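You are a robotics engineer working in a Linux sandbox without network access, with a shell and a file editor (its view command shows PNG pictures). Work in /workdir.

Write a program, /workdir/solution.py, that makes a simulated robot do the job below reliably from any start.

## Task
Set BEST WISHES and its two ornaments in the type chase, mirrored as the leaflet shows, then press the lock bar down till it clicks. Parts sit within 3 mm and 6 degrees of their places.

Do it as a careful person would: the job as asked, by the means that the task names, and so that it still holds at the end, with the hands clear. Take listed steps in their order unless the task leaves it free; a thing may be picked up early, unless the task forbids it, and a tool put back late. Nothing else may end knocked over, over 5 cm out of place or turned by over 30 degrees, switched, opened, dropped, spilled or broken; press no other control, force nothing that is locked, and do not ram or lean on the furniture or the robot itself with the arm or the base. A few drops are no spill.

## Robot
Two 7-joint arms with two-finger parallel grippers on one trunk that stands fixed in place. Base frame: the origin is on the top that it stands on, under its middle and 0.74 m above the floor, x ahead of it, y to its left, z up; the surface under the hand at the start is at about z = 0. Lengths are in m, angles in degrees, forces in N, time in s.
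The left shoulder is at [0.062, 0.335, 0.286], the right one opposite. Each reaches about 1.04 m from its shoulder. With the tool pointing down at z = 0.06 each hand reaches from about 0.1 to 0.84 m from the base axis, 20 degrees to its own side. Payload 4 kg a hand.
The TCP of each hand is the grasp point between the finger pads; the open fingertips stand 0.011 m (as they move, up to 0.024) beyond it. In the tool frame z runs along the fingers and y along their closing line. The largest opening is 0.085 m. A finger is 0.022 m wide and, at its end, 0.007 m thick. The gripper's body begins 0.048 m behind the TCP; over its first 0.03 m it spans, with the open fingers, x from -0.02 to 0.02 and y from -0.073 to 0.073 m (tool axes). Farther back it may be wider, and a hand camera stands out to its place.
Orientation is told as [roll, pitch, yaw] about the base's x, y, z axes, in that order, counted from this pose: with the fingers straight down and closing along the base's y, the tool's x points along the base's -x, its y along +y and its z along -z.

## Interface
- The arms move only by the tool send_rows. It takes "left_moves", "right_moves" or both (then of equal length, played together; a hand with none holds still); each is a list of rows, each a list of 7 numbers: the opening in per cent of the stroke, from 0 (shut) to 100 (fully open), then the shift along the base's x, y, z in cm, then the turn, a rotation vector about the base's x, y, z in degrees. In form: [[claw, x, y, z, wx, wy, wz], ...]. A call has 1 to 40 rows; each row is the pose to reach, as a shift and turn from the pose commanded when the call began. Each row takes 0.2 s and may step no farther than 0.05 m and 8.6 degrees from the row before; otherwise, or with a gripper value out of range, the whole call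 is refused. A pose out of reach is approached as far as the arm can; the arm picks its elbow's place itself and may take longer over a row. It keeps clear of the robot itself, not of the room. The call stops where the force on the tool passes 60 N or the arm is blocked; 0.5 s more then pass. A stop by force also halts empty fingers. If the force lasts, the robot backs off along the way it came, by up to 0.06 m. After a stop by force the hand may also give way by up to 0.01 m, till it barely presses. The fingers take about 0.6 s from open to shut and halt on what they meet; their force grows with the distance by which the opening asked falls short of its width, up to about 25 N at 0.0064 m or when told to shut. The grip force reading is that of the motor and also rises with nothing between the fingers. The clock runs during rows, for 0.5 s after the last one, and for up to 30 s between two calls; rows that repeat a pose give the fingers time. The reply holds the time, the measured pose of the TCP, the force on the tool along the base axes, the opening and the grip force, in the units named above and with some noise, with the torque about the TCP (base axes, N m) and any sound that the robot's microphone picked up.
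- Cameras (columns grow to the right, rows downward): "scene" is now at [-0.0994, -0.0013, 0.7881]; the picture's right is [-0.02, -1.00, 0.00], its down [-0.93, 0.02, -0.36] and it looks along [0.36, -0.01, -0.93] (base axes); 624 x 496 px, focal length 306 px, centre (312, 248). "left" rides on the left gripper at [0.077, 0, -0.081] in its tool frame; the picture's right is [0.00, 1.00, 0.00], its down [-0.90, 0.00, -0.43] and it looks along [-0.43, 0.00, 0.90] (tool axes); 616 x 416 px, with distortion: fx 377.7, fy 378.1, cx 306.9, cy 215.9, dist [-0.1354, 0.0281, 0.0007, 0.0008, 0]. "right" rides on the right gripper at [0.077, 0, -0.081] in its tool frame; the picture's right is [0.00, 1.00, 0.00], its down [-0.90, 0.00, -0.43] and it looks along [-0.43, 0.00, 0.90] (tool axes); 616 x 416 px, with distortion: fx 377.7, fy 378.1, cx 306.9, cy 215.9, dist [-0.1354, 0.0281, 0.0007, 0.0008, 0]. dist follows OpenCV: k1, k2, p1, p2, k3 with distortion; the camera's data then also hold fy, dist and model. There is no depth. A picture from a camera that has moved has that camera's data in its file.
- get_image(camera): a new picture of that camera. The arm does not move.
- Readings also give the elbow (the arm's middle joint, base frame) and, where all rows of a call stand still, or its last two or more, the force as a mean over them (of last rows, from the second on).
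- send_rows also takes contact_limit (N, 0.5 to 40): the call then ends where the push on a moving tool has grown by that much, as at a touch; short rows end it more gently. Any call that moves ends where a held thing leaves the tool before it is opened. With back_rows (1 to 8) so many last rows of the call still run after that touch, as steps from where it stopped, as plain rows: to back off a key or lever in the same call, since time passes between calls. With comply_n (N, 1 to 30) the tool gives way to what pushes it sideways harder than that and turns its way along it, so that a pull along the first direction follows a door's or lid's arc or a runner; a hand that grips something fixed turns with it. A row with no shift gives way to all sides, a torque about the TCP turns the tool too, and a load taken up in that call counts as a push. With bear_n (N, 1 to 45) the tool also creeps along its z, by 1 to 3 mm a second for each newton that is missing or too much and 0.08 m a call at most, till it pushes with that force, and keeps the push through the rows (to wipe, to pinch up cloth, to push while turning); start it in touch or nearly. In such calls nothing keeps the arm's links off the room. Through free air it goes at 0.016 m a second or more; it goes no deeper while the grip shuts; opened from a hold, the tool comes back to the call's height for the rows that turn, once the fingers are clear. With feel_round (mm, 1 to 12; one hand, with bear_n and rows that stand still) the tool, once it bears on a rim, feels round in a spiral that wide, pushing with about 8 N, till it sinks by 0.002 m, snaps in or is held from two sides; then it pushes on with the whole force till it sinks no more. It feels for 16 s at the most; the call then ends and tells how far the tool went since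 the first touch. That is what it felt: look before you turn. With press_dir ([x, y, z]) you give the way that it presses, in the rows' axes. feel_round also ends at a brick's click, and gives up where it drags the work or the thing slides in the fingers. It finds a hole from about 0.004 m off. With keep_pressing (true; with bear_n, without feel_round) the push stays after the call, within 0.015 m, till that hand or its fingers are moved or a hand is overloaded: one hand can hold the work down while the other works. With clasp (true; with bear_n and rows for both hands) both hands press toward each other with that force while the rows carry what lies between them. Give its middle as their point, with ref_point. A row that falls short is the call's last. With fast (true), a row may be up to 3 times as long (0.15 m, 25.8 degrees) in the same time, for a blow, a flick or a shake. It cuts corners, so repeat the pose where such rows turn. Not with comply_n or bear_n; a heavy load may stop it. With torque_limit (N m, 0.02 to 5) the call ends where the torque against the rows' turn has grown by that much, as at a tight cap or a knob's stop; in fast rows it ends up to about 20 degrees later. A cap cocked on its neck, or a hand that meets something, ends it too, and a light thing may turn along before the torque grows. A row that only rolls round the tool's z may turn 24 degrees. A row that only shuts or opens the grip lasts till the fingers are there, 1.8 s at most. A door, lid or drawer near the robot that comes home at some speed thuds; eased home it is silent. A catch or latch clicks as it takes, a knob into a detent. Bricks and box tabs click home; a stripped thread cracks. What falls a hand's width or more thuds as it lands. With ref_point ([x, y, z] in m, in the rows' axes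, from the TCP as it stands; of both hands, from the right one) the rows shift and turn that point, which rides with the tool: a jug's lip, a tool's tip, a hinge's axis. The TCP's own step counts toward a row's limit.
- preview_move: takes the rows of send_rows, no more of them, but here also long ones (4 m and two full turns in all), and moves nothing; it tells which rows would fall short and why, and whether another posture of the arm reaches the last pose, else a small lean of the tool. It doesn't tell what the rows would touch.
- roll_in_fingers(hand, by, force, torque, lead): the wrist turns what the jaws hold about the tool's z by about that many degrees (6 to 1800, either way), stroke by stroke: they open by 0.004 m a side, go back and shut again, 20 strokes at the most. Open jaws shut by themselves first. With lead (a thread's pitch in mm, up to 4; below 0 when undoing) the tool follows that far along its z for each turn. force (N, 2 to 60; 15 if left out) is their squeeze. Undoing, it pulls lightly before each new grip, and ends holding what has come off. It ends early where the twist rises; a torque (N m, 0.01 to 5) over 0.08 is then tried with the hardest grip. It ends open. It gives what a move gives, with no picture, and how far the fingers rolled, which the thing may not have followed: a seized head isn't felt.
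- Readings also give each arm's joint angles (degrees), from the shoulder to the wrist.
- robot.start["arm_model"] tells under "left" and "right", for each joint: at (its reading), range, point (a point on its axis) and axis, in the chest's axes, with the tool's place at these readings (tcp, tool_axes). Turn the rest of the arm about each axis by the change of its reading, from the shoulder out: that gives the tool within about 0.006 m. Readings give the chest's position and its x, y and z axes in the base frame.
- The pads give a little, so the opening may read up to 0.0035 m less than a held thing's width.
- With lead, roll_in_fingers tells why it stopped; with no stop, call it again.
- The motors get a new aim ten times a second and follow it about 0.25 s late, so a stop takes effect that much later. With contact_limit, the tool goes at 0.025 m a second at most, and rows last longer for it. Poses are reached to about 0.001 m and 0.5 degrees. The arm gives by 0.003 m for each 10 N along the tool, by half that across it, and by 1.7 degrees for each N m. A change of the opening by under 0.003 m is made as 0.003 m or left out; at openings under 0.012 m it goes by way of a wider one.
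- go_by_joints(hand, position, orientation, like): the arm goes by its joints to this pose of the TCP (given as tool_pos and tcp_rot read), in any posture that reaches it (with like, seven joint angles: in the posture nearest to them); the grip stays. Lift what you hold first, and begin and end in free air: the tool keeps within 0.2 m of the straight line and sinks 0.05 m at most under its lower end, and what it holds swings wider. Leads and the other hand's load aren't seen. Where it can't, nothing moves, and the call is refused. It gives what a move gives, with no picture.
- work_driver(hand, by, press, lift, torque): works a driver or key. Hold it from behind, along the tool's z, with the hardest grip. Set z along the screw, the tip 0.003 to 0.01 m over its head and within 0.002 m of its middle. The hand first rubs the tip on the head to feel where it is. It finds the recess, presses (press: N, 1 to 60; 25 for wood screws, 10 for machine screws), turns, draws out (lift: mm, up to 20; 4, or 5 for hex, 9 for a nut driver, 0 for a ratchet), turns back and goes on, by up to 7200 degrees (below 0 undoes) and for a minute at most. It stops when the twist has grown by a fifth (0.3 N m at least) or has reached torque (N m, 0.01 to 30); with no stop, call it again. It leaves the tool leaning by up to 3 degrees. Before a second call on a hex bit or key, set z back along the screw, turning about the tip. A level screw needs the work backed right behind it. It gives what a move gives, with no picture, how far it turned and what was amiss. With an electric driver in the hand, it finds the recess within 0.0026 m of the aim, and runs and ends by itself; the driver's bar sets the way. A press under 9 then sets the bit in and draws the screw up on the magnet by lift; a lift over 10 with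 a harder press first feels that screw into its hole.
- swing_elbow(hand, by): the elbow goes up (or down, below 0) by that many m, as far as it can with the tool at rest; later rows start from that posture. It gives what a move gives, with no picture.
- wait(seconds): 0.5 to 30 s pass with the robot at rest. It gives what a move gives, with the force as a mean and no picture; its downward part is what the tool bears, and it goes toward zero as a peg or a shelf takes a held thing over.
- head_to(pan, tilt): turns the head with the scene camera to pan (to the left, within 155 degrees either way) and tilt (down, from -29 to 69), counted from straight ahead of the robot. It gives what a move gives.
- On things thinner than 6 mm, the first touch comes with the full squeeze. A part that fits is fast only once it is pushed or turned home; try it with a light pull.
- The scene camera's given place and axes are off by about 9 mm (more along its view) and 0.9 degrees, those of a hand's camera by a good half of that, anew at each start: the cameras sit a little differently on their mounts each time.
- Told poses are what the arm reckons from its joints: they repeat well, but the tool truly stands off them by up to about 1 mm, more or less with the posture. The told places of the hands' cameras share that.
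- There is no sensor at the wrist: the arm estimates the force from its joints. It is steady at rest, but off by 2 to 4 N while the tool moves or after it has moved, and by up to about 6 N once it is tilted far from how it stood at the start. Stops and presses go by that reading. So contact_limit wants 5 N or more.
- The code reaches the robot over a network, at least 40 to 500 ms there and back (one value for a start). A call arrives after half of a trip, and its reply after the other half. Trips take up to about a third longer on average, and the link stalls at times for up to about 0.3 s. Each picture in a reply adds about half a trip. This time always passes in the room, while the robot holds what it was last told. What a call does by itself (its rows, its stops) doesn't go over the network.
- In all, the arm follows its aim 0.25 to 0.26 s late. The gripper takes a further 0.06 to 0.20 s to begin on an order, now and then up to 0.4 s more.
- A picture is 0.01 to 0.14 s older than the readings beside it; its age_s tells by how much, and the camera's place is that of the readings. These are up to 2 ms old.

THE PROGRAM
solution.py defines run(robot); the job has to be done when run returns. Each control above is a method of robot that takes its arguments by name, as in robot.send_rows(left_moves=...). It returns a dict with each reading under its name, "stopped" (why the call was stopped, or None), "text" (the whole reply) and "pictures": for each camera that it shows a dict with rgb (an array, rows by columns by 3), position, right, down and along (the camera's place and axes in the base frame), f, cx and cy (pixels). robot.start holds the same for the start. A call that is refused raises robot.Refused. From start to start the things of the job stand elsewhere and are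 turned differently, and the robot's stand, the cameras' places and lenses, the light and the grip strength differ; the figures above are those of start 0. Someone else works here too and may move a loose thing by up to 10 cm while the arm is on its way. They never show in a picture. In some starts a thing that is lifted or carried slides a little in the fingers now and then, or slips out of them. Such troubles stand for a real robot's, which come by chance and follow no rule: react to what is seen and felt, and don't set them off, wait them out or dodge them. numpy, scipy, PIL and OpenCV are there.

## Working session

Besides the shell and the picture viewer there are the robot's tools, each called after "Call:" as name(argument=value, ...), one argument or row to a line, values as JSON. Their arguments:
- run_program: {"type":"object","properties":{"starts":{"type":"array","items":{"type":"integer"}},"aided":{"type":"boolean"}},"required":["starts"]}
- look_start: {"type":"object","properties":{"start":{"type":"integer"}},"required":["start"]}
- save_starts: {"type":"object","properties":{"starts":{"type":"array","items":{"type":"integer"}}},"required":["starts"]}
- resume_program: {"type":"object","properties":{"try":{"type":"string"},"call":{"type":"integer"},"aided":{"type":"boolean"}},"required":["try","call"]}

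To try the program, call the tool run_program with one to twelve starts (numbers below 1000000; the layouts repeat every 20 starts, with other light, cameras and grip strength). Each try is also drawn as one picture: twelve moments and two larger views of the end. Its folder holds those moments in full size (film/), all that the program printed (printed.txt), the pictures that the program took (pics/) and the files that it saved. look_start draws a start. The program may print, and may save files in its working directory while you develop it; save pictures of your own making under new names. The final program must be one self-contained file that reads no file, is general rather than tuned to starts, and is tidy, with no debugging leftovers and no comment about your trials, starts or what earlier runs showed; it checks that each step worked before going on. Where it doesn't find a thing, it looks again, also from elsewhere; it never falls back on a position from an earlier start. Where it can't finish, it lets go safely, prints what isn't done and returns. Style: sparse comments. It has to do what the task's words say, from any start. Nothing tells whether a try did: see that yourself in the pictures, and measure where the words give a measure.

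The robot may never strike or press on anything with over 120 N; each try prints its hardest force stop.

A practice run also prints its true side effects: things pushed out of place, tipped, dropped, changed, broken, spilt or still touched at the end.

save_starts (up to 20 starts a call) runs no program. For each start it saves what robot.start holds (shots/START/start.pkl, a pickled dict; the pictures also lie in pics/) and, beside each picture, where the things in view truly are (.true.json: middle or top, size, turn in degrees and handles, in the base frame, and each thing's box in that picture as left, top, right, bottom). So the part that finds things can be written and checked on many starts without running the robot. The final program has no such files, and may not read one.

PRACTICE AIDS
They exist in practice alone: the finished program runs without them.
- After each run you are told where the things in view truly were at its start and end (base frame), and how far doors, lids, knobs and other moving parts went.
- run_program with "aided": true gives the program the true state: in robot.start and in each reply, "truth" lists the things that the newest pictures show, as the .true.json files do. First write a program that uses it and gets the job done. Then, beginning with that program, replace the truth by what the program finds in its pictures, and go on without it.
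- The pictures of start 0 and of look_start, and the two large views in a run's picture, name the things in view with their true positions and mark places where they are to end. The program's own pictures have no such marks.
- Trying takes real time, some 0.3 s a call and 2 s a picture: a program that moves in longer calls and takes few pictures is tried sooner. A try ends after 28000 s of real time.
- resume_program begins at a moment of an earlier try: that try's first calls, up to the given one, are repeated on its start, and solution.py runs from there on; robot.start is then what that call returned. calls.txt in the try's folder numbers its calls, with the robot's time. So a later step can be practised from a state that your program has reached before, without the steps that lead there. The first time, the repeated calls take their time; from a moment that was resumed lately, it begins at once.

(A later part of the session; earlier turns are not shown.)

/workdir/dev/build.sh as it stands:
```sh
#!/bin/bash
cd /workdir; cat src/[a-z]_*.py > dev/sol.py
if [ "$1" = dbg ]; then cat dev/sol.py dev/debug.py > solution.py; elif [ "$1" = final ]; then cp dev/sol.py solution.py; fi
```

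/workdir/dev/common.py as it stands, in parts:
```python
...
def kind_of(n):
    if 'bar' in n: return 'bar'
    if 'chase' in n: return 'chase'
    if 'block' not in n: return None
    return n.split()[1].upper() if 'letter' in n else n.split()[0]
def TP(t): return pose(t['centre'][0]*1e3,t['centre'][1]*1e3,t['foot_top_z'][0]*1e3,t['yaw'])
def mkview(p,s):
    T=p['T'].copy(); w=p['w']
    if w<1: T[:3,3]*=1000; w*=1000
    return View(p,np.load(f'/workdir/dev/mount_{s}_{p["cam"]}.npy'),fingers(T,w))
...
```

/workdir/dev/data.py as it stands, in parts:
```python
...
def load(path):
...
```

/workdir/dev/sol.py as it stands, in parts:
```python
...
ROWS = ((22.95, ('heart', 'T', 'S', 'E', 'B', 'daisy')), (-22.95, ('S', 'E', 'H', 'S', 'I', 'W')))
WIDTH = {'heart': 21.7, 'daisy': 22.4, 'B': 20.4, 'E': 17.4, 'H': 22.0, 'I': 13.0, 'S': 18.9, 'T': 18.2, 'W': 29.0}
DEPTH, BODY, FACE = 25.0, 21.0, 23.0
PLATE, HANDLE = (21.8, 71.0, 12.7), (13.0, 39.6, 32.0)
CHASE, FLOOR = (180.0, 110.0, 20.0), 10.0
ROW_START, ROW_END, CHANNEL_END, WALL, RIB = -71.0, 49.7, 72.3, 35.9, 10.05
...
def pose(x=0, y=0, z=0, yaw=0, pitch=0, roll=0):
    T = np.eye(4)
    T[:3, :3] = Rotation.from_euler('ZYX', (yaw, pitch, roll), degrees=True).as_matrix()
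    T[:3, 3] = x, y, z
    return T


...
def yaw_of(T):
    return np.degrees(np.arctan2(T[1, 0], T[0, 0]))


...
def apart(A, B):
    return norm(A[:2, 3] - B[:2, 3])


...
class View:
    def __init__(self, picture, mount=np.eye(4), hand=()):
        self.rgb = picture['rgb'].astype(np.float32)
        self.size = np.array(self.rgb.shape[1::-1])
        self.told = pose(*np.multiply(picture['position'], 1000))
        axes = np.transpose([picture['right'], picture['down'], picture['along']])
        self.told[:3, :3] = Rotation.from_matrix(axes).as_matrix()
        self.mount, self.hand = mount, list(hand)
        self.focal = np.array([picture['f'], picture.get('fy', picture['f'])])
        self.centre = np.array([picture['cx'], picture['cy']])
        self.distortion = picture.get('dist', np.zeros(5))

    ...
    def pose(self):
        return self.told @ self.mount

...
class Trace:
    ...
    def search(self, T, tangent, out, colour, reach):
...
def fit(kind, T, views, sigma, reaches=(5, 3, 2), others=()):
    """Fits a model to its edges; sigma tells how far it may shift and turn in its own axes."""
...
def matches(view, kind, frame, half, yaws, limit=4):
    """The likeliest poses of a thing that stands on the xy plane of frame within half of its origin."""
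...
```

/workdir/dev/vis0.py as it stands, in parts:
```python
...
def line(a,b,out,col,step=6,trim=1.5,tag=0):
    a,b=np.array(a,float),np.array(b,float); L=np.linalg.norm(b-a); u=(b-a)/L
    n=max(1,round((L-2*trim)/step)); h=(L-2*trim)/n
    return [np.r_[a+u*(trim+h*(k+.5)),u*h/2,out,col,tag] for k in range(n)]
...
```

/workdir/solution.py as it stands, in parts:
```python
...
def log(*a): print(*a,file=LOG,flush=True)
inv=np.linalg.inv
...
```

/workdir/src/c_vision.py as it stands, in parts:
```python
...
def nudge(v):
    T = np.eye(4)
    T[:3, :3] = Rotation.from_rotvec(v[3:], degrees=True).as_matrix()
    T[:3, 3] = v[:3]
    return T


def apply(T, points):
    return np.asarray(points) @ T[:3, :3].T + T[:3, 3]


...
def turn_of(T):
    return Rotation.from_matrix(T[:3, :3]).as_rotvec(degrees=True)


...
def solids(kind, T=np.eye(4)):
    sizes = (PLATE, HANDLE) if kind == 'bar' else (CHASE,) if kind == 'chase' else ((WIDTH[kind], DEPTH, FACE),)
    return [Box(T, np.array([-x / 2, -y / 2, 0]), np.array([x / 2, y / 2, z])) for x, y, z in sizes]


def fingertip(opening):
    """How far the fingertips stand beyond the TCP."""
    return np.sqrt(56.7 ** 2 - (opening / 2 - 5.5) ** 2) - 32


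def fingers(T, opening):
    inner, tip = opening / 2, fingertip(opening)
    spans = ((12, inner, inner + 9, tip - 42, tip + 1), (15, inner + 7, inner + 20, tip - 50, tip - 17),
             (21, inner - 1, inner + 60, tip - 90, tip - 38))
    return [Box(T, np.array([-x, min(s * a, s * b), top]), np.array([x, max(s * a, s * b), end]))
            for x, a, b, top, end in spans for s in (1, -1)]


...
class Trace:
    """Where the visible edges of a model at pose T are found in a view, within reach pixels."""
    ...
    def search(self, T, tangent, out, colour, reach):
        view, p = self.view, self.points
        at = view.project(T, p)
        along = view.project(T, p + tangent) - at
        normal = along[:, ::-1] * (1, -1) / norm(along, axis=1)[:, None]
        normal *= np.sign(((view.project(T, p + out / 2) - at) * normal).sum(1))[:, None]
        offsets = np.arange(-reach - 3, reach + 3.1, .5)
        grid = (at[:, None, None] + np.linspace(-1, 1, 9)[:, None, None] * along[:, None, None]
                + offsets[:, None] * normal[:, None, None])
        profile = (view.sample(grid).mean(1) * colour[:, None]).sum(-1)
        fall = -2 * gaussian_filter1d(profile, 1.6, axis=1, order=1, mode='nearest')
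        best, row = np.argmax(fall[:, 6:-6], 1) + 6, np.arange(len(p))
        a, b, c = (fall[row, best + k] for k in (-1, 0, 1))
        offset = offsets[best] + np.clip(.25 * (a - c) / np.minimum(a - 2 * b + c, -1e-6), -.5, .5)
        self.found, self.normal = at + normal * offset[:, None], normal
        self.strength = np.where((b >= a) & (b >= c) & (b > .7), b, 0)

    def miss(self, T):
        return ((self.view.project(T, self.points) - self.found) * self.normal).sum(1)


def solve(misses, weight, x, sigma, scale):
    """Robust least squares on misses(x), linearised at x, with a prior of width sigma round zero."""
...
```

View /workdir/pics/o.png

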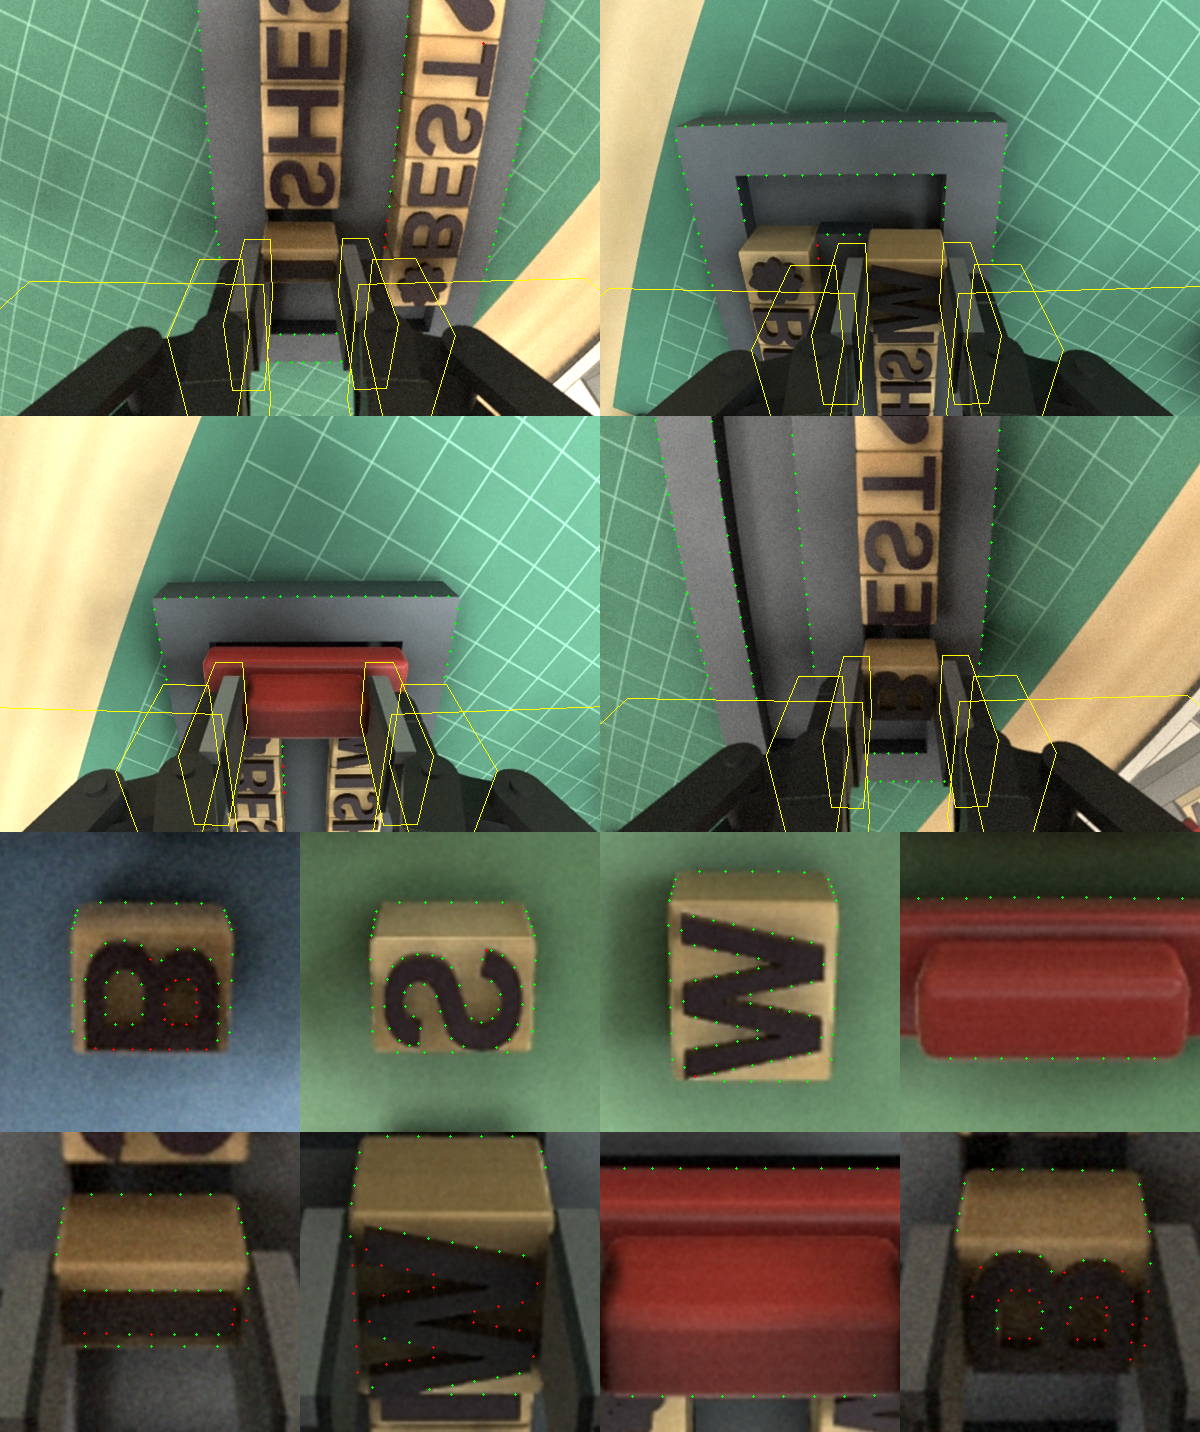

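```bash
cd /workdir && cat > dev/t3.py <<'E'
from common import *
YAWS=tuple(range(0,360,15))
tr=[];fl=[];miss=0
t0=time.time();n=0
for s in (0,2,3,5,8,9):
  truth,P=load(f'runs/006_start{s}/shots.pkl')
  for p in P:
    if p['name']!='survey': continue
    v=mkview(p,s); n+=1
    ax=v.pose[:3,2]; c=v.pose[:3,3]-ax*(v.pose[2,3]-4)/ax[2]
    frame=pose(c[0],c[1],4,-90)
    for k in list(WIDTH)+['bar']:
        for sc,T in matches(v,k,frame,170,YAWS,6):
            f=fit(k,T,[v],(3,3,2,0,0,8),(4,3,2))
            near=[t for t in truth if kind_of(t['name']) and 'chase' not in t['name'] and apart(TP(t),f.pose)<14]
            ok=near and kind_of(near[0]['name'])==k and apart(TP(near[0]),f.pose)<5
            dy=(yaw_of(f.pose)+90+180)%360-180
            (tr if ok else fl).append((k,round(sc,2),round(f.agree,2),f.edges,round(dy),kind_of(near[0]['name']) if near else None,s,f.pose[:3,3].round()))
print('time/img',(time.time()-t0)/n,len(tr),len(fl))
for k in list(WIDTH)+['bar']:
    a=np.array([x[1:5] for x in tr if x[0]==k and x[3]>20]); print(k,len(a),'score',np.percentile(a[:,0],[0,10,50]),'agree',np.percentile(a[:,1],[0,10,50]),'edges',np.percentile(a[:,2],[0,50]),'yaws',sorted(set((a[:,3]/15).round()*15)))
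    b=sorted([x for x in fl if x[0]==k and x[3]>15],key=lambda x:-x[1]*x[2])[:3]; print('     false',[x[1:6] for x in b])
print([x for x in fl if x[5] is None and x[2]>.55 and x[3]>15])
E
python3 dev/t3.py | sed 's/np.float32//g; s/np.float64//g; s/np.int64//g'
cat > dev/t4.py <<'E'
from common import *
import json
def test(p,truth,name):
    v=View(p); t=TP([t for t in truth if 'chase' in t['name']][0])
    m=matches(v,'chase',pose(270,50,0,-90),330,tuple(range(-90,90,6)),3)
    print(name,[(round(float(s),2),round(apart(T,t)),round((yaw_of(T)-yaw_of(t)+90)%180-90)) for s,T in m],end=' ')
    if m:
        fs=[fit('chase',m[0][1]@pose(yaw=a),[v],(5,5,8,0,0,5),(3,2,2)) for a in (0,180)]
        print([(round(float(f.agree),2),int(f.edges)) for f in fs])
for s in range(9):
    truth,P=load(f'runs/{"008" if s else "007"}_start{s}/shots.pkl'); test(P[0],truth,s)
E
python3 dev/t4.py
```

```text
time/img 8.888036555714077 134 987
heart 12 score [0.87 0.89 0.93] agree [0.96 0.96 1.  ] edges [43. 46.] yaws [(0.0)]
     false [((0.75), (0.67), (43), 1, 'daisy'), ((0.71), (0.7), (46), 0, 'daisy'), ((0.74), (0.67), (46), 0, 'daisy')]
daisy 12 score [0.85 0.85 0.89] agree [0.97 0.97 1.  ] edges [57. 59.] yaws [(0.0), (180.0)]
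     false [((0.72), (0.58), (59), 0, 'heart'), ((0.73), (0.55), (60), 0, 'heart'), ((0.7), (0.57), (60), 0, 'heart')]
B 7 score [0.7  0.71 0.76] agree [0.83 0.9  0.96] edges [67. 70.] yaws [(0.0)]
     false [((0.52), (0.7), (57), -172, 'S'), ((0.5), (0.72), (65), 180, 'E'), ((0.5), (0.71), (58), 180, 'E')]
E 23 score [0.69 0.72 0.78] agree [0.82 0.88 0.98] edges [49. 59.] yaws [(0.0)]
     false [((0.61), (0.79), (61), 1, 'B'), ((0.54), (0.8), (59), 0, 'B'), ((0.55), (0.74), (54), 0, 'B')]
H 12 score [0.75 0.77 0.83] agree [0.77 0.85 0.88] edges [52.  52.5] yaws [(-180.0), (0.0), (180.0)]
     false [((0.54), (0.75), (52), 180, 'E'), ((0.56), (0.69), (48), 179, 'E'), ((0.54), (0.71), (52), -180, 'E')]
I 12 score [0.73 0.83 0.84] agree [0.95 0.95 0.95] edges [40. 40.] yaws [(-180.0), (0.0)]
     false [((0.69), (0.62), (40), 167, 'W'), ((0.68), (0.62), (40), 166, 'W'), ((0.79), (0.52), (40), 1, 'H')]
S 26 score [0.71 0.76 0.8 ] agree [0.79 0.91 0.96] edges [60. 68.] yaws [(-180.0), (0.0), (180.0)]
     false [((0.61), (0.72), (68), 0, 'B'), ((0.57), (0.7), (67), 0, 'B'), ((0.56), (0.71), (68), -4, 'B')]
T 8 score [0.84 0.85 0.88] agree [0.84 0.92 0.98] edges [48. 50.] yaws [(0.0)]
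     false [((0.54), (0.54), (48), -179, 'E'), ((0.51), (0.56), (48), -179, 'E'), ((0.61), (0.46), (41), -14, None)]
W 12 score [0.71 0.74 0.84] agree [0.92 0.92 0.97] edges [64.  72.5] yaws [(0.0)]
     false [((0.45), (0.68), (50), -179, 'W'), ((0.48), (0.56), (73), 180, 'W'), ((0.48), (0.52), (65), -179, 'W')]
bar 10 score [0.73 0.75 0.86] agree [0.64 0.68 0.87] edges [42. 42.] yaws [(0.0)]
     false []
[]
0 [(0.85, 2, 2), (0.55, 270, -16), (0.51, 355, 86)] [(1.0, 102), (0.94, 102)]
1 [(0.87, 6, 0), (0.58, 333, -12)] [(1.0, 102), (0.96, 102)]
2 [(0.83, 12, -4), (0.5, 240, -64), (0.46, 360, -10)] [(1.0, 91), (0.97, 94)]
3 [(0.92, 7, 2), (0.56, 307, -34), (0.54, 305, -28)] [(0.99, 94), (0.98, 91)]
4 [(0.85, 16, 2), (0.52, 319, -4), (0.51, 323, 2)] [(1.0, 117), (0.95, 120)]
5 [(0.92, 16, 0), (0.56, 338, -6), (0.54, 332, 0)] [(1.0, 102), (0.95, 102)]
6 [(0.84, 5, -2), (0.58, 354, -32), (0.45, 334, 70)] [(1.0, 139), (0.96, 142)]
7 [(0.94, 6, 1), (0.49, 393, -83), (0.48, 271, -23)] [(1.0, 102), (0.93, 102)]
8 [(0.87, 14, 2), (0.55, 410, -82), (0.55, 330, 8)] [(1.0, 102), (0.93, 102)]
```

```bash
cd /workdir && cat >> src/c_vision.py <<'E'


def merit(found):
    return found.agree if found.edges >= 20 else 0


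def best(fits):
    return max(fits, key=merit, default=None)


def find_parts(view, frame, half, kinds, yaws):
    """The parts of these kinds that stand near the origin of frame."""
    def fits(kind, where, within, turns):
        return [(score * merit(f), f) for score, T in matches(view, kind, where, within, turns, 6) if score > .55
                for f in [fit(kind, T, [view], (4, 4, 6, 0, 0, 8), (4, 3, 2))]]

    found = []
    for rank, part in sorted((f for kind in kinds for f in fits(kind, frame, half, yaws)), key=lambda f: -f[0]):
        if rank > .4 and all(apart(part.pose, other.pose) > 12 for other in found):
            rivals = [f for kind in set(WIDTH) - set(kinds) for f in fits(kind, part.pose, 6, (0, 90, 180, 270))]
            found.append(max([(rank, part)] + rivals, key=lambda f: f[0])[1])
    return [part for part in found if part.kind in kinds]
E
sed -i 's/best, row = np.argmax/peak, row = np.argmax/; s/fall\[row, best + k\]/fall[row, peak + k]/; s/offsets\[best\]/offsets[peak]/' src/c_vision.py
cat > src/d_arm.py <<'E'


# ---- the arms ----

PARK, READY = (-10, -10, 0, 60, 0, 90, 90), (60, 28, 0, 82, 0, 70, 30)
TOOL_DOWN = np.diag([-1., 1, -1])
FACING = -90


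class Stuck(Exception):
    pass


def lifted(T, height):
    return pose(z=height) @ T


class Arm:
    def __init__(self, robot, name):
        self.robot, self.name, self.side = robot, name, 1 if name == 'left' else -1
        self.reading, self.claw, self.heard, self.mount = robot.start, 100., '', np.eye(4)
        self.model, self.chest = robot.start['arm_model'][name], np.array(robot.start['chest position'])
        self.shoulder = 1000 * self.chest + (62, 335 * self.side, 0)

    @property
    def pose(self):
        T = pose(*np.multiply(self.reading[self.name + '_tool_pos'], 1000))
        turn = Rotation.from_euler('xyz', self.reading[self.name + '_tcp_rot'], degrees=True)
        T[:3, :3] = turn.as_matrix() @ TOOL_DOWN
        return T

    @property
    def opening(self):
        return 1000 * self.reading[self.name + '_gripper_width']

    def tool(self, x=0, y=0, z=0, lean=0):
        """The hand pointing down, closing along y, with its wrist leaning toward +x and its camera outboard."""
        return pose(x, y, z, pitch=lean) @ np.diag([self.side, -self.side, -1, 1])

    def reaches(self, T):
        wrist = T[:3, 3] - 309.5 * T[:3, 2]
        return 262 < norm(wrist - self.shoulder) < 715 and -self.side * T[1, 0] > -.3

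    def look(self):
        picture = self.robot.get_image(camera=self.name)['pictures'][self.name]
        return View(picture, self.mount, fingers(self.pose, self.opening))

    def take_posture(self, angles):
        M, T = self.model, np.eye(4)
        for point, axis, at, angle in zip(M['point'], M['axis'], M['at'], angles):
            T = T @ pose(*point) @ nudge([0, 0, 0, *(np.divide(axis, norm(axis)) * (angle - at))]) @ inv(pose(*point))
        turn = Rotation.from_matrix(T[:3, :3] @ np.transpose(M['tool_axes']) @ TOOL_DOWN)
        self.reading = self.robot.go_by_joints(hand=self.name, position=(apply(T, M['tcp']) + self.chest).tolist(),
                                               orientation=turn.as_euler('xyz', degrees=True).tolist(),
                                               like=[float(a) for a in angles])
        if self.reading['stopped']:
            raise Stuck('the %s arm was stopped: %s' % (self.name, self.reading['stopped']))

    def send(self, rows, **options):
        moves = [[self.claw, *(row[:3] / 10).tolist(), *row[3:].tolist()] for row in np.array(rows, float)]
        self.reading = self.robot.send_rows(**{self.name + '_moves': moves}, **options)
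        self.heard += ''.join(line for line in self.reading['text'].splitlines() if line.startswith('heard'))
        return not self.reading['stopped']

    def go(self, *waypoints, step=40, opening=None, **options):
        """Moves along straight lines through the waypoints; tells whether nothing stopped the hand."""
        if opening is not None:
            self.claw = min(100., opening / .85)
        path = [self.pose]
        for T in waypoints:
            last = path[-1]
            way = np.r_[apply(inv(last), T[:3, 3]), turn_of(inv(last) @ T)]
            count = int(max(norm(way[:3]) / step, norm(way[3:]) / 7.5)) + 1
            path += [last @ nudge(way * k / count) for k in range(1, count + 1)]
        for first in range(1, len(path), 39):
            start, part = self.pose, path[first:first + 39]
            if not self.send([[*(T - start)[:3, 3], *turn_of(T @ inv(start))] for T in part + part[-1:]], **options):
                return False
        return True

    def travel(self, T, height=0, **options):
        """Rises, crosses over no lower than height and comes down on T."""
        here = self.pose
        ends = [lifted(X, height - X[2, 3]) for X in (here, T) if X[2, 3] < height - 2]
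        return self.go(*ends, T, **options)

    def grip(self, opening):
        self.claw = min(100., opening / .85)
        self.send(np.zeros((1, 6)))
E
cat > src/e_job.py <<'E'


# ---- the job ----

KINDS = (*WIDTH, 'bar')
UPRIGHT, ANY_WAY = (-15, 0, 15), tuple(range(-180, 180, 15))
CLEAR, CARRY = 90, 43
CALIBRATION = ((15, 0, 150, 0, 0), (0, 30, 125, 30, 0), (0, -30, 110, 65, 0), (25, -35, 120, -30, 0),
               (0, 25, 110, -65, 0), (35, 0, 85, 0, 0), (-30, 0, 85, 0, 8))


def forme():
    """Every part in the order of setting, with its place in the chase."""
    places = []
    for y, kinds in ROWS:
        edges = ROW_START + np.cumsum([WIDTH[kind] for kind in kinds])
        places += [(kind, pose(edge - WIDTH[kind] / 2, y, FLOOR)) for kind, edge in zip(kinds, edges)]
    return places + [('bar', pose((ROW_END + CHANNEL_END) / 2, 0, FLOOR))]


def span(kind):
    return HANDLE[1] if kind == 'bar' else DEPTH


def grasp(arm, kind, lean):
    """The hand in the part's frame: clear of the chase's top and of the neighbour in the row."""
    s, c = np.sin(np.radians(lean)), np.cos(np.radians(lean))
    if kind == 'bar':
        x, z = 2.5, PLATE[2] + 2.5
    else:
        x, z = max(0, 13 - WIDTH[kind] / 2), CHASE[2] - FLOOR + 1.5
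    tip = fingertip(span(kind))
    return arm.tool(x + max(0, -12 * s) + tip * s, 0, z + 11 * abs(s) + tip * c, lean)


class Job:
    def __init__(self, robot):
        self.robot, self.arms, self.arm = robot, [Arm(robot, 'right'), Arm(robot, 'left')], None
        self.chase, self.loose, self.done = None, [], []
        self.source = None

    def work(self):
        for arm in reversed(self.arms):
            here = arm.pose
            arm.travel(pose(min(0, 330 - here[0, 3]), 0, max(0, 360 - here[2, 3])) @ here)
            arm.take_posture(PARK)
        self.find_chase()
        for arm in self.arms:
            self.use(arm)
            self.calibrate()
            for y in (80, 220, 360):
                self.survey(260, -arm.side * y, KINDS, UPRIGHT)
        side = 0
        for kind, place in forme():
            side = self.set_part(kind, place, side)
            self.done.append((kind, place))
        self.use(None)

    def use(self, arm):
        """Only one arm at a time is over the table."""
        if arm is not self.arm:
            if self.arm:
                self.arm.go(lifted(self.arm.pose, max(0, 150 - self.arm.pose[2, 3])))
                self.arm.take_posture(READY)
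                self.arm.take_posture(PARK)
            self.arm = arm
            if arm:
                arm.take_posture(READY)

    # -- looking --

    def seated(self):
        return [box for kind, place in self.done for box in solids(kind, self.chase @ place)]

    def look_down_on(self, x, y, opening=85):
        arm = self.arm
        poses = [pose(min(x, 330), y, 170, FACING) @ arm.tool(-arm.side * (50 - 4 * k), 0, 0, -arm.side * (18 - 3 * k))
                 for k in range(13)]
        arm.travel(next(filter(arm.reaches, poses), poses[6]), CLEAR, opening=opening)
        return arm.look()

    def find_chase(self):
        for pan in (None, 25, -25):
            if pan:
                self.robot.head_to(pan=pan, tilt=65)
            view = View(self.robot.get_image(camera='scene')['pictures']['scene'])
            for score, T in matches(view, 'chase', pose(270, 0, 0, FACING), 400, tuple(range(-90, 90, 6)), 2):
                found = fit('chase', T, [view], (5, 5, 0, 0, 0, 5), (3, 2))
                if score > .65 and merit(found) > .6:
                    self.chase = found.pose
                    return
        raise Stuck('the chase is not to be seen')

    def search_chase(self, view, depth=1):
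        """Looks for the chase round its last known place, either end first."""
        turns = (0,) if self.done else (0, 180)
        found = best(fit('chase', T @ pose(yaw=turn), [view], (8, 8, depth, .5, .5, 5), (12, 6, 3, 2), self.seated())
                     for _, T in matches(view, 'chase', self.chase, 130, tuple(range(-60, 61, 6)), 2) for turn in turns)
        if found and merit(found) > .65:
            self.chase = pose(*found.pose[:2, 3], 0, yaw_of(found.pose))
            return found.pose

    def refind_chase(self):
        x, y = self.chase[:2, 3]
        for dx, dy in ((0, 0), (0, 90), (0, -90), (-70, 0), (70, 0)):
            if self.search_chase(self.look_down_on(x + dx, y + dy, None)) is not None:
                return
        raise Stuck('the chase is no longer to be seen')

    def track_chase(self, view, others=()):
        found = best(fit('chase', self.chase, [view], (3, 3, 1, .3, .3, 2), reaches, self.seated() + list(others))
                     for reaches in ((4, 3, 2), (12, 6, 3, 2)))
        if merit(found) > .65:
            self.chase = pose(*found.pose[:2, 3], 0, yaw_of(found.pose))
            return found.pose

    def calibrate(self):
        """Finds how the hand's camera sits on its mount from several views of the chase."""
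        arm = self.arm
        for _ in range(3):
            arm.mount, traces, x = np.eye(4), [], np.zeros(9)
            for along, across, z, yaw, lean in CALIBRATION:
                above = pose(min(self.chase[0, 3], 300), self.chase[1, 3], 0, FACING + yaw)
                arm.travel(above @ arm.tool(arm.side * along, across, z, lean), opening=85)
                view = arm.look()
                if traces:
                    T = fit('chase', self.chase, [view], (8, 8, 5, .5, .5, 2), (16, 8, 4, 2)).pose
                else:
                    T, start = self.search_chase(view, 12), self.chase
                    if T is None:
                        break
                traces.append(Trace(view, 'chase', T, 2))

                def misses(v):
                    for trace in traces:
                        trace.view.mount = nudge(v[:6])
                    return np.concatenate([trace.miss(start @ pose(v[6], v[7], 0, v[8])) for trace in traces])

                weight = np.concatenate([trace.weight for trace in traces])
                for scale in (4, 1.5, .7):
                    x = solve(misses, weight, x, (6, 6, 10, .8, .8, .8, 15, 15, 3), scale)
                arm.mount, self.chase = nudge(x[:6]), start @ pose(x[6], x[7], 0, x[8])
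            else:
                misses(x)
                if min(np.average(np.abs(t.miss(self.chase)) < 2, weights=t.weight + 1e-6) for t in traces) > .7:
                    return
            self.use(None)
            self.find_chase()
            self.use(arm)
        raise Stuck('the %s camera could not be calibrated on the chase' % arm.name)

    def survey(self, x, y, kinds, yaws):
        for part in find_parts(self.look_down_on(x, y), pose(x, y, 3, FACING), 150, kinds, yaws):
            if all(apart(part.pose, box.pose) > 8 for box in self.seated()):
                self.loose = [other for other in self.loose if apart(other.pose, part.pose) > 12] + [part]

    def seek(self, kind):
        """Searches the whole table, for a part that is turned any way."""
        for x in (260, 130, 330):
            for arm in sorted(self.arms, key=lambda a: a is not self.arm):
                self.use(arm)
                for y in (60, 190, 320, 450):
                    self.survey(x, -arm.side * y, (kind,), ANY_WAY)
                    if any(part.kind == kind for part in self.loose):
                        return
        raise Stuck('%s is not to be found' % kind)

    def in_hand(self, view, kind, held):
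        """The part's pose in the tool frame; it can only shift and turn in the plane of the pads."""
        T = self.arm.pose @ held
        found = best(fit(kind, T @ pose(z=-sunk), [view], (3, .7, 3, .3, 3, .5), (8, 4, 2)) for sunk in (0, 4, 8))
        return inv(self.arm.pose) @ found.pose if merit(found) > .35 else held

    # -- handling --

    def holding(self, kind):
        return abs(self.arm.opening - span(kind)) < 2

    def plan(self, kind, T, place):
        goal = self.chase @ place
        ways = [(abs(lean) + 4 * (arm is not self.arm), arm, grasp(arm, kind, lean))
                for arm in self.arms for lean in range(-20, 21)]
        for _, arm, G in sorted(ways, key=lambda way: way[0]):
            if all(arm.reaches(lifted(X @ G, h)) for X in (T, goal) for h in (0, 45)):
                return arm, G
        raise Stuck('%s is out of reach' % kind)

    def pick(self, part, place):
        """Grips the part and lifts it; gives its pose in the tool frame."""
        kind, T = part.kind, part.pose
        arm, G = self.plan(kind, T, place)
        self.use(arm)
        for _ in range(3):
            arm.travel(lifted(T @ G, 26), CLEAR, opening=span(kind) + 16)
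            view = arm.look()
            seen = best(fit(kind, X, [view], (3, 3, 3, 0, 0, 5), (5, 3, 2), solids('chase', self.chase))
                        for X in [T] + [X for _, X in matches(view, kind, T, 12, UPRIGHT, 1)])
            if merit(seen) < .6:
                return None
            shift, T = apart(T, seen.pose), seen.pose
            if shift < 4:
                break
        arm.go(lifted(T @ G, 18))
        arm.go(T @ G, step=4, contact_limit=8)
        if (arm.pose - T @ G)[2, 3] > 4:
            return None
        arm.grip(0)
        if not self.holding(kind):
            arm.grip(span(kind) + 16)
            return None
        self.source, held = arm.pose, inv(arm.pose) @ T
        held[1, 3] = 0
        arm.go(lifted(arm.pose, max(CARRY - T[2, 3], 15)), step=15)
        return held

    def align(self, kind, entry, held):
        """Brings the part to just over its place, by the chase and the part as one picture shows them."""
        arm, chase = self.arm, self.chase
        for height in (CARRY - FLOOR, FLOOR + 3.5):
            for _ in range(3):
                if not arm.go(chase @ lifted(entry, height) @ inv(held), step=25) or not self.holding(kind):
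                    return None, held
                view = arm.look()
                held = self.in_hand(view, kind, held)
                chase = self.track_chase(view, solids(kind, arm.pose @ held))
                if chase is not None:
                    break
                self.refind_chase()
                chase, height = self.chase, CARRY - FLOOR
            else:
                raise Stuck('the chase cannot be made out')
        return chase, held

    def insert(self, kind, place, held):
        """Lowers the part into its slot, a block beside its place and then sideways against its neighbour."""
        arm = self.arm
        entry = place if kind == 'bar' else place @ pose(x=7)
        for dx, dy in ((0, 0), (0, 0), (.8, .9), (.8, -.9), (-.8, .9), (-.8, -.9)):
            chase, held = self.align(kind, entry, held)
            if chase is None:
                return False

            def tool_at(X, height):
                return chase @ lifted(X, height) @ inv(held)

            def standing():
                return (inv(chase) @ arm.pose @ held)[2, 3] - FLOOR

            aim = entry @ pose(dx, dy)
            arm.go(tool_at(aim, FLOOR + 2), tool_at(aim, -.5), step=2, contact_limit=6)
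            if 3 < standing() < FLOOR - 1.5:
                arm.go(tool_at(entry, -.5), step=2, contact_limit=12)
            if not self.holding(kind):
                return False
            if standing() < 3.5:
                if kind == 'bar':
                    self.press()
                else:
                    arm.go(tool_at(place @ pose(x=-1.5), max(standing(), 0) + .3), step=2.5, contact_limit=9)
                return True
            arm.go(lifted(arm.pose, FLOOR + 6 - standing()), step=5)
        raise Stuck('%s does not go into the chase' % kind)

    def clicked(self):
        return any(word in arm.heard for arm in self.arms for word in ('snap', 'click'))

    def press(self):
        for force in (18, 28, 40):
            if not self.clicked():
                self.arm.send(np.zeros((6, 6)), bear_n=force, press_dir=[0, 0, -1])

    def let_go(self, kind):
        self.arm.grip(span(kind) + 9)
        self.arm.go(lifted(self.arm.pose, 35), step=15)
        self.source = None

    def in_place(self, view, kind, place):
        chase = self.track_chase(view, solids(kind, self.chase @ place))
        if chase is None:
            return False
        seen = fit(kind, chase @ place, [view], (3, 1, 2, 0, 0, 2), (6, 3, 2), solids('chase', chase) + self.seated())
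        off = inv(chase @ place) @ seen.pose
        return merit(seen) > .55 and (np.abs(off[:3, 3]) < (1.6, 1.6, 2.5)).all() and abs(yaw_of(off)) < 3

    def choose(self, kind, near, side):
        if not any(part.kind == kind for part in self.loose):
            self.seek(kind)
        part = min((part for part in self.loose if part.kind == kind),
                   key=lambda p: apart(p.pose, near) + 1000 * (side * (p.pose - near)[1, 3] > 0))
        self.loose = [other for other in self.loose if other is not part]
        return part

    def set_part(self, kind, place, side):
        """Of equal blocks it takes the nearest, from the two sides in turn; tells from which side this one came."""
        part = self.choose(kind, self.chase, side)
        side = np.sign((part.pose - self.chase)[1, 3])
        for _ in range(8):
            for arm in self.arms:
                arm.heard = ''
            held, last = self.pick(part, place), part.pose
            if held is not None:
                inserted = self.holding(kind) and self.insert(kind, place, held)
                last = self.arm.pose @ held
                self.let_go(kind)
                if inserted and self.in_place(self.arm.look(), kind, place) and (kind != 'bar' or self.clicked()):
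                    return side
            self.survey(*last[:2, 3], (kind,), ANY_WAY)
            part = self.choose(kind, last, 0)
        raise Stuck('%s could not be set' % kind)

    def give_up(self):
        """Puts back what the hand holds and clears the table."""
        arm = self.arm
        if self.source is not None and arm.opening > 5:
            arm.travel(lifted(self.source, 12), CLEAR, step=25)
            arm.go(lifted(self.source, -1), step=3, contact_limit=6)
            arm.grip(arm.opening + 12)
        self.use(None)


def run(robot):
    job = Job(robot)
    try:
        job.work()
        print('The forme is set and the bar has clicked.')
    except (Stuck, robot.Refused) as trouble:
        left = [kind for kind, _ in forme()[len(job.done):]]
        print('Stopped: %s. Not done: %s.' % (trouble, ', '.join(left) or 'parking the arms'))
        try:
            job.give_up()
        except (Stuck, robot.Refused) as trouble:
            print('The arms could not be parked: %s' % trouble)
E
cat > dev/debug.py <<'E'


# ======== development logging ========
import pickle as _pk, sys as _sys, time as _time
np.set_printoptions(precision=1, suppress=True, linewidth=220)
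_LOG = open('log.txt', 'w'); _SHOTS = []
def _log(*a): print(*a, file=_LOG, flush=True)
def _ps(T): return '(%.1f %.1f %.1f|%.1f t%.1f)' % (*T[:3, 3], yaw_of(T), np.degrees(np.arccos(np.clip(abs(T[2, 2]), 0, 1))))
def _who(n=2):
    f = _sys._getframe(n); names = []
    while f and len(names) < 3:
        if f.f_code.co_name[0] not in '_<' and f.f_code.co_name not in ('run', 'work', 'go', 'travel'): names.append(f.f_code.co_name)
        f = f.f_back
    return '<'.join(names)
_send = Arm.send
def _s(self, rows, **o):
    t = self.pose; ok = _send(self, rows, **o); r = self.reading; e = self.pose[:3, 3] - t[:3, 3] - np.array(rows)[-1][:3]
    _log('   %.0f %s %s n%d' % (r['time'], _who(), _ps(self.pose), len(rows)), 'e', e, 'F', np.array(r[self.name + '_wrist_force']), 'w%.1f' % self.opening,
         [l[:110] for l in r['text'].split('\n') if not l.startswith(('left_', 'right_', 'chest', 'head', 'time', 'left joints', 'right joints'))] or '')
    return ok
Arm.send = _s
_look = Arm.look
def _l(self):
    r = self.robot.get_image(camera=self.name); p = r['pictures'][self.name]
    _SHOTS.append(dict(p, name=_who(), cam=self.name, T=self.pose, w=self.opening, mount=self.mount, truth=r.get('truth')))
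    _log('   pic', len(_SHOTS) - 1, _who())
    return View(p, self.mount, fingers(self.pose, self.opening))
Arm.look = _l
_best = best
def best(fits):
    f = _best(fits)
    if f: _log('   fit', _who(), f.kind, _ps(f.pose), 'agree %.2f/%d' % (f.agree, f.edges))
    return f
_fit = fit
def fit(*a, **k):
    f = _fit(*a, **k)
    if _sys._getframe(1).f_code.co_name == 'in_place': _log('   placed', f.kind, _ps(inv(a[1]) @ f.pose), 'agree %.2f/%d' % (f.agree, f.edges))
    return f
def _wrap(name, after=None):
    g = getattr(Job, name)
    def h(self, *a, **k):
        if not after: _log(name.upper(), *[x for x in a if isinstance(x, str)], *[x.kind + _ps(x.pose) for x in a if isinstance(x, Fit)])
        r = g(self, *a, **k)
        if after: _log(name.upper(), after(self, a, r))
        return r
    setattr(Job, name, h)
for _n in ('pick', 'seek', 'refind_chase', 'find_chase', 'give_up'): _wrap(_n)
_wrap('calibrate', lambda s, a, r: (s.arm.name, s.arm.mount[:3, 3], turn_of(s.arm.mount), _ps(s.chase)))
_wrap('survey', lambda s, a, r: ' '.join('%s%s%.2f' % (p.kind, _ps(p.pose), p.agree) for p in s.loose))
_wrap('in_hand', lambda s, a, r: 'change ' + _ps(inv(a[2]) @ r))
_run = run
def run(robot):
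    t = _time.time()
    try: _run(robot)
    finally:
        _log('real', _time.time() - t)
        for p in _SHOTS: p['rgb'] = cv2.imencode('.png', p['rgb'])[1]
        _pk.dump(_SHOTS, open('shots.pkl', 'wb'))
E
dev/build.sh dbg; python3 -c "import solution"; rm -rf runs/00[345]_start0/pics
```

```text
(no output)
```

Call:
run_program(
  starts=[0],
)

```text
start 0: the program ran to its end; ended at 412 s after 265 calls; force stops 0; side effects: none; picture: runs/009_start0/film.png
truly, at the start (base frame, m): type chase middle [0.217, 0.145, 0.01], turned -98.0 degrees; heart ornament block middle [0.275, -0.125, 0.016], turned -90.0 degrees; letter t block middle [0.205, 0.357, 0.016], turned -90.0 degrees; letter s block middle [0.205, -0.23, 0.016], turned -90.0 degrees; letter e block middle [0.275, 0.303, 0.016], turned -90.0 degrees; letter b block middle [0.205, 0.411, 0.016], turned -90.0 degrees; daisy ornament block middle [0.275, -0.18, 0.016], turned -90.0 degrees; letter s block middle [0.275, 0.357, 0.016], turned -90.0 degrees; letter e block middle [0.275, -0.23, 0.016], turned -90.0 degrees; letter h block middle [0.205, -0.125, 0.016], turned -90.0 degrees; letter s block middle [0.275, 0.411, 0.016], turned -90.0 degrees; letter i block middle [0.205, 0.303, 0.016], turned -90.0 degrees; letter w block middle [0.205, -0.18, 0.016], turned -90.0 degrees; lock bar middle [0.24, -0.274, 0.02], turned -90.0 degrees; type leaflet middle [0.515, 0.066, 0.133], turned -98.0 degrees; linen tub middle [0.35, -0.47, 0.035], turned -90.0 degrees
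truly, at the end (base frame, m): type chase middle [0.217, 0.145, 0.01], turned -98.0 degrees; heart ornament block middle [0.248, 0.201, 0.022], turned -98.0 degrees; letter t block middle [0.245, 0.181, 0.022], turned -97.0 degrees; letter s block middle [0.243, 0.163, 0.022], turned -97.0 degrees; letter e block middle [0.24, 0.145, 0.022], turned -97.0 degrees; letter b block middle [0.238, 0.126, 0.022], turned -97.0 degrees; daisy ornament block middle [0.234, 0.104, 0.022], turned -97.0 degrees; letter s block middle [0.203, 0.209, 0.022], turned -98.0 degrees; letter e block middle [0.2, 0.191, 0.022], turned -98.0 degrees; letter h block middle [0.197, 0.171, 0.022], turned -98.0 degrees; letter s block middle [0.194, 0.151, 0.022], turned -98.0 degrees; letter i block middle [0.192, 0.135, 0.022], turned -98.0 degrees; letter w block middle [0.19, 0.114, 0.022], turned -98.0 degrees; lock bar middle [0.209, 0.084, 0.026], turned -98.0 degrees
The forme is set and the bar has clicked.
```

```bash
cd /workdir; L=runs/009_start0/log.txt; grep -E "CALIB|real|search_chase" $L | cut -c1-200; grep SURVEY $L | tail -1; sed -n '/^PICK heart/,/^PICK T/p' $L | cut -c1-170; grep placed $L; sed -n '/^PICK bar/,$p' $L | grep -E "insert|press" | cut -c1-200 | tail -8
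```

```text
   fit search_chase<calibrate<h chase (212.0 154.6 12.7|-97.8 t0.1) agree 0.99/166
CALIBRATE ('right', array([ 5.3,  2.2, 14.8]), array([ 0.1, -0.1,  0. ]), '(217.1 146.7 0.0|-97.9 t0.0)')
   fit search_chase<calibrate<h chase (218.0 148.4 1.9|-98.0 t0.1) agree 1.00/133
CALIBRATE ('left', array([ 0.4, -2.8, -0. ]), array([ 0.3,  0. , -0. ]), '(217.5 144.9 0.0|-98.0 t0.0)')
real 222.76658987998962
SURVEY T(205.1 359.1 5.1|-90.5 t0.0)0.98 I(204.6 304.9 3.4|-89.6 t0.0)1.00 E(274.7 305.6 6.3|-90.6 t0.0)1.00 S(274.7 359.0 7.0|-90.2 t0.0)1.00 S(274.7 412.8 5.3|-90.1 t0.0)0.97 B(204.8 413.0 4.3|-90.2 t0.0)0.96 daisy(275.2 -179.7 4.1|-90.0 t0.0)0.98 heart(275.3 -124.5 2.9|-90.0 t0.0)0.96 W(204.7 -179.4 2.3|-90.1 t0.0)1.00 H(204.9 -124.1 2.6|-89.7 t0.0)0.98 bar(240.0 -273.2 2.7|-90.1 t0.0)1.00 S(204.9 -229.2 3.2|-89.7 t0.0)0.94 E(275.2 -229.8 4.2|-89.5 t0.0)0.97
PICK heart(275.3 -124.5 2.9|-90.0 t0.0)
   89 use<pick<h (259.6 -310.0 169.8|-89.8 t18.1) n2 e [0.2 0.2 0.1] F [-0.7 -1.4 -0.8] w85.3 
   102 pick<h<set_part (276.0 -127.2 65.2|90.2 t0.1) n9 e [ 0.7 -0.6  0.5] F [1.8 0.  1.9] w41.5 
   pic 20 pick<h<set_part
   fit pick<h<set_part heart (275.3 -123.0 4.0|-90.1 t0.0) agree 0.98/43
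   103 pick<h<set_part (275.0 -124.5 57.5|90.2 t0.1) n2 e [-0.3  0.6 -0.3] F [0.6 0.6 1.6] w41.5 
   105 pick<h<set_part (275.2 -125.3 40.1|89.7 t0.1) n6 e [-0.1 -0.2  0.3] F [ 0.4 -2.3  0.4] w41.5 
   106 grip<pick<h (275.2 -125.4 40.2|89.7 t0.4) n1 e [ 0.  -0.1  0.1] F [ 1.3 -2.6  1. ] w25.1 
   108 pick<h<set_part (275.3 -125.1 79.0|89.8 t0.4) n4 e [ 0.1  0.3 -0.2] F [ 2.4  0.3 -1. ] w25.1 
   111 align<insert<set_part (247.2 192.0 79.3|81.7 t0.5) n14 e [-0.   0.   0.1] F [ 0.5 -1.5  0.5] w25.1 
   pic 21 align<insert<set_part
   fit in_hand<h<align heart (247.6 194.3 42.9|-98.1 t0.3) agree 0.59/37
IN_HAND change (0.1 0.2 -0.1|-0.0 t0.1)
   fit track_chase<align<insert chase (217.1 146.6 0.0|-97.9 t0.1) agree 1.00/69
   112 align<insert<set_part (246.1 193.9 59.7|81.8 t0.4) n2 e [-0.5  0.1 -0.1] F [ 1.3 -0.5  1.1] w25.1 
   pic 22 align<insert<set_part
   fit in_hand<h<align heart (247.0 196.3 23.3|-98.0 t0.2) agree 0.65/37
IN_HAND change (-0.3 0.1 -0.1|-0.0 t0.2)
   fit track_chase<align<insert chase (217.1 146.8 0.0|-97.8 t0.0) agree 0.98/58
   115 insert<set_part (247.0 193.5 46.0|82.2 t0.3) n9 e [ 0.6 -0.4  0.1] F [ 0.6 -0.1  1.8] w25.1 
   117 insert<set_part (247.5 200.9 45.9|81.8 t0.4) n5 e [-0.  -1.4 -0.8] F [ 0.4 -4.9  2.6] w25.1 
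   118 grip<let_go<set_part (247.6 202.6 46.3|81.7 t0.4) n1 e [0.1 1.7 0.4] F [ 2.4 -1.1  0.7] w34.1 
   119 let_go<set_part (247.3 202.2 82.0|81.8 t0.4) n4 e [-0.3 -0.4  0.7] F [ 1.2  0.5 -0.8] w34.1 
   pic 23 set_part
   fit track_chase<in_place<set_part chase (217.1 146.9 0.1|-97.9 t0.0) agree 1.00/57
   placed heart (-0.2 -0.4 0.4|-0.2 t0.0) agree 0.88/34
PICK T(205.1 359.1 5.1|-90.5 t0.0)
   placed heart (-0.2 -0.4 0.4|-0.2 t0.0) agree 0.88/34
   placed T (-0.0 -0.1 0.6|-0.2 t0.0) agree 1.00/34
   placed S (0.3 0.4 0.5|-0.1 t0.0) agree 0.90/51
   placed E (-0.1 -0.2 0.7|0.3 t0.0) agree 0.97/35
   placed B (0.3 0.1 0.6|-0.2 t0.0) agree 0.67/52
   placed daisy (0.4 -0.2 0.6|0.4 t0.0) agree 0.93/44
   placed S (-0.1 0.1 0.5|-0.3 t0.0) agree 0.89/56
   placed E (0.8 -0.4 0.2|0.0 t0.0) agree 0.94/36
   placed H (0.4 -0.1 0.4|-0.1 t0.0) agree 0.85/39
   placed S (0.5 -0.2 0.4|-0.3 t0.0) agree 0.91/55
   placed I (0.1 -0.4 0.5|0.1 t0.0) agree 1.00/27
   placed W (0.6 0.1 0.6|-0.3 t0.0) agree 0.91/55
   placed bar (0.4 0.0 0.2|-0.1 t0.0) agree 1.00/23
   pic 69 align<insert<set_part
   fit track_chase<align<insert chase (217.4 144.8 0.0|-97.9 t0.0) agree 1.00/51
   394 align<insert<set_part (207.7 83.5 60.3|-97.5 t1.0) n2 e [-0.7  0.7 -0.3] F [ 0.3 -0.4 -1.4] w40.0 
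   pic 70 align<insert<set_part
   fit track_chase<align<insert chase (217.5 145.0 -0.1|-98.0 t0.0) agree 1.00/41
   397 insert<set_part (209.0 81.9 53.5|-97.6 t0.6) n9 e [ 0.8 -1.1  7.3] F [ 0.2  0.  -1.1] w40.0 ['stopped in row 7 (left hand): the force on the tool changed by as much as was asked; the commanded 
   398 insert<set_part (208.7 83.0 48.2|-97.6 t1.1) n5 e [ 0.5 -0.   2. ] F [ 0.  -0.7  5. ] w40.0 
   400 press<insert<set_part (208.5 83.1 46.9|-97.6 t0.9) n6 e [-0.2  0.1 -1.3] F [-0.7  1.2 19.3] w40.0 ['heard: snap']
```

```bash
cd /workdir; python3 - <<'E'
s=open('dev/debug.py').read()
s=s.replace("""    _log('   pic', len(_SHOTS) - 1, _who())
""","""    _log('   pic', len(_SHOTS) - 1, _who())
    for t in r.get('truth') or []:
        if not any(w in t['name'] for w in ('block', 'bar', 'chase', 'tray')): continue
        c = np.array(t['centre']) * 1e3; key = t['name']
        if not any(k == key and norm(c - o) < 2.5 for k, o in _KNOWN):
            if 'tray' not in key or any(k == key for k, o in _KNOWN): _log('   TRUTH', key, c, 'foot', t['foot_top_z'][0] * 1e3, 'yaw', t['yaw'], 'tilt', t['tilt'])
            _KNOWN.append((key, c))
""").replace("_SHOTS = []","_SHOTS = []; _KNOWN = []").replace("""    t = _time.time()
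""","""    t = _time.time()
    for u in robot.start.get('truth', []):
        _KNOWN.append((u['name'], np.array(u.get('centre', [0, 0, 0])) * 1e3))
        if 'chase' in u['name']: _log('TRUECHASE', *np.array(u['centre'][:2]) * 1e3, u['yaw'])
""")
open('dev/debug.py','w').write(s)
E
cat > dev/summ.py <<'E'
import sys,re,numpy as np
np.set_printoptions(precision=1,suppress=True,linewidth=200)
for d in sys.argv[1:]:
    L=open(d+'/log.txt').read().split('\n')
    num=lambda l:[float(x) for x in re.findall(r'-?\d+\.?\d*',l)]
    tc=[num(l) for l in L if l.startswith('TRUECHASE')]
    cal=[np.array(num(l.split("'(")[1]))[[0,1,3]]-(tc[0] if tc else 0) for l in L if l.startswith('CALIBRATE')]
    ag=lambda key:min([float(re.search(r'agree ([\d.]+)',l)[1]) for l in L if key in l and 'agree' in l] or [9])
    pl=np.array([num(l.split('(')[1])[:4] for l in L if l.startswith('   placed')] or [[0]*4])
    ih=np.array([num(l.split('(')[1])[:5] for l in L if l.startswith('IN_HAND')] or [[0]*5])
    print(d.split('/')[-1],'cal',*cal,'picks',sum(l.startswith('PICK') for l in L),'surv',sum(l.startswith('SURVEY') for l in L),'aligns',len(ih),
      'min agree pick %.2f hand %.2f chase %.2f placed %.2f'%(ag('fit pick'),ag('fit in_hand'),ag('fit track'),ag('   placed')),'placed',np.abs(pl).max(0),'hand',np.abs(ih).max(0)[[0,1,2,4]],[l[:9] for l in L if l.startswith('real')])
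    for l in L:
        if ('heard' in l and 'snap' not in l) or ('stopped' in l and 'changed by as much' not in l) or l.startswith(('SEEK','REFIND','GIVE','RELOC')) or ('TRUTH' in l and (float(l.split('foot')[1].split()[0])<9 or float(l.split('tilt')[1])>4 or 'chase' in l)): print('     ',l.strip()[:230])
E
dev/build.sh dbg
```

```text
(no output)
```

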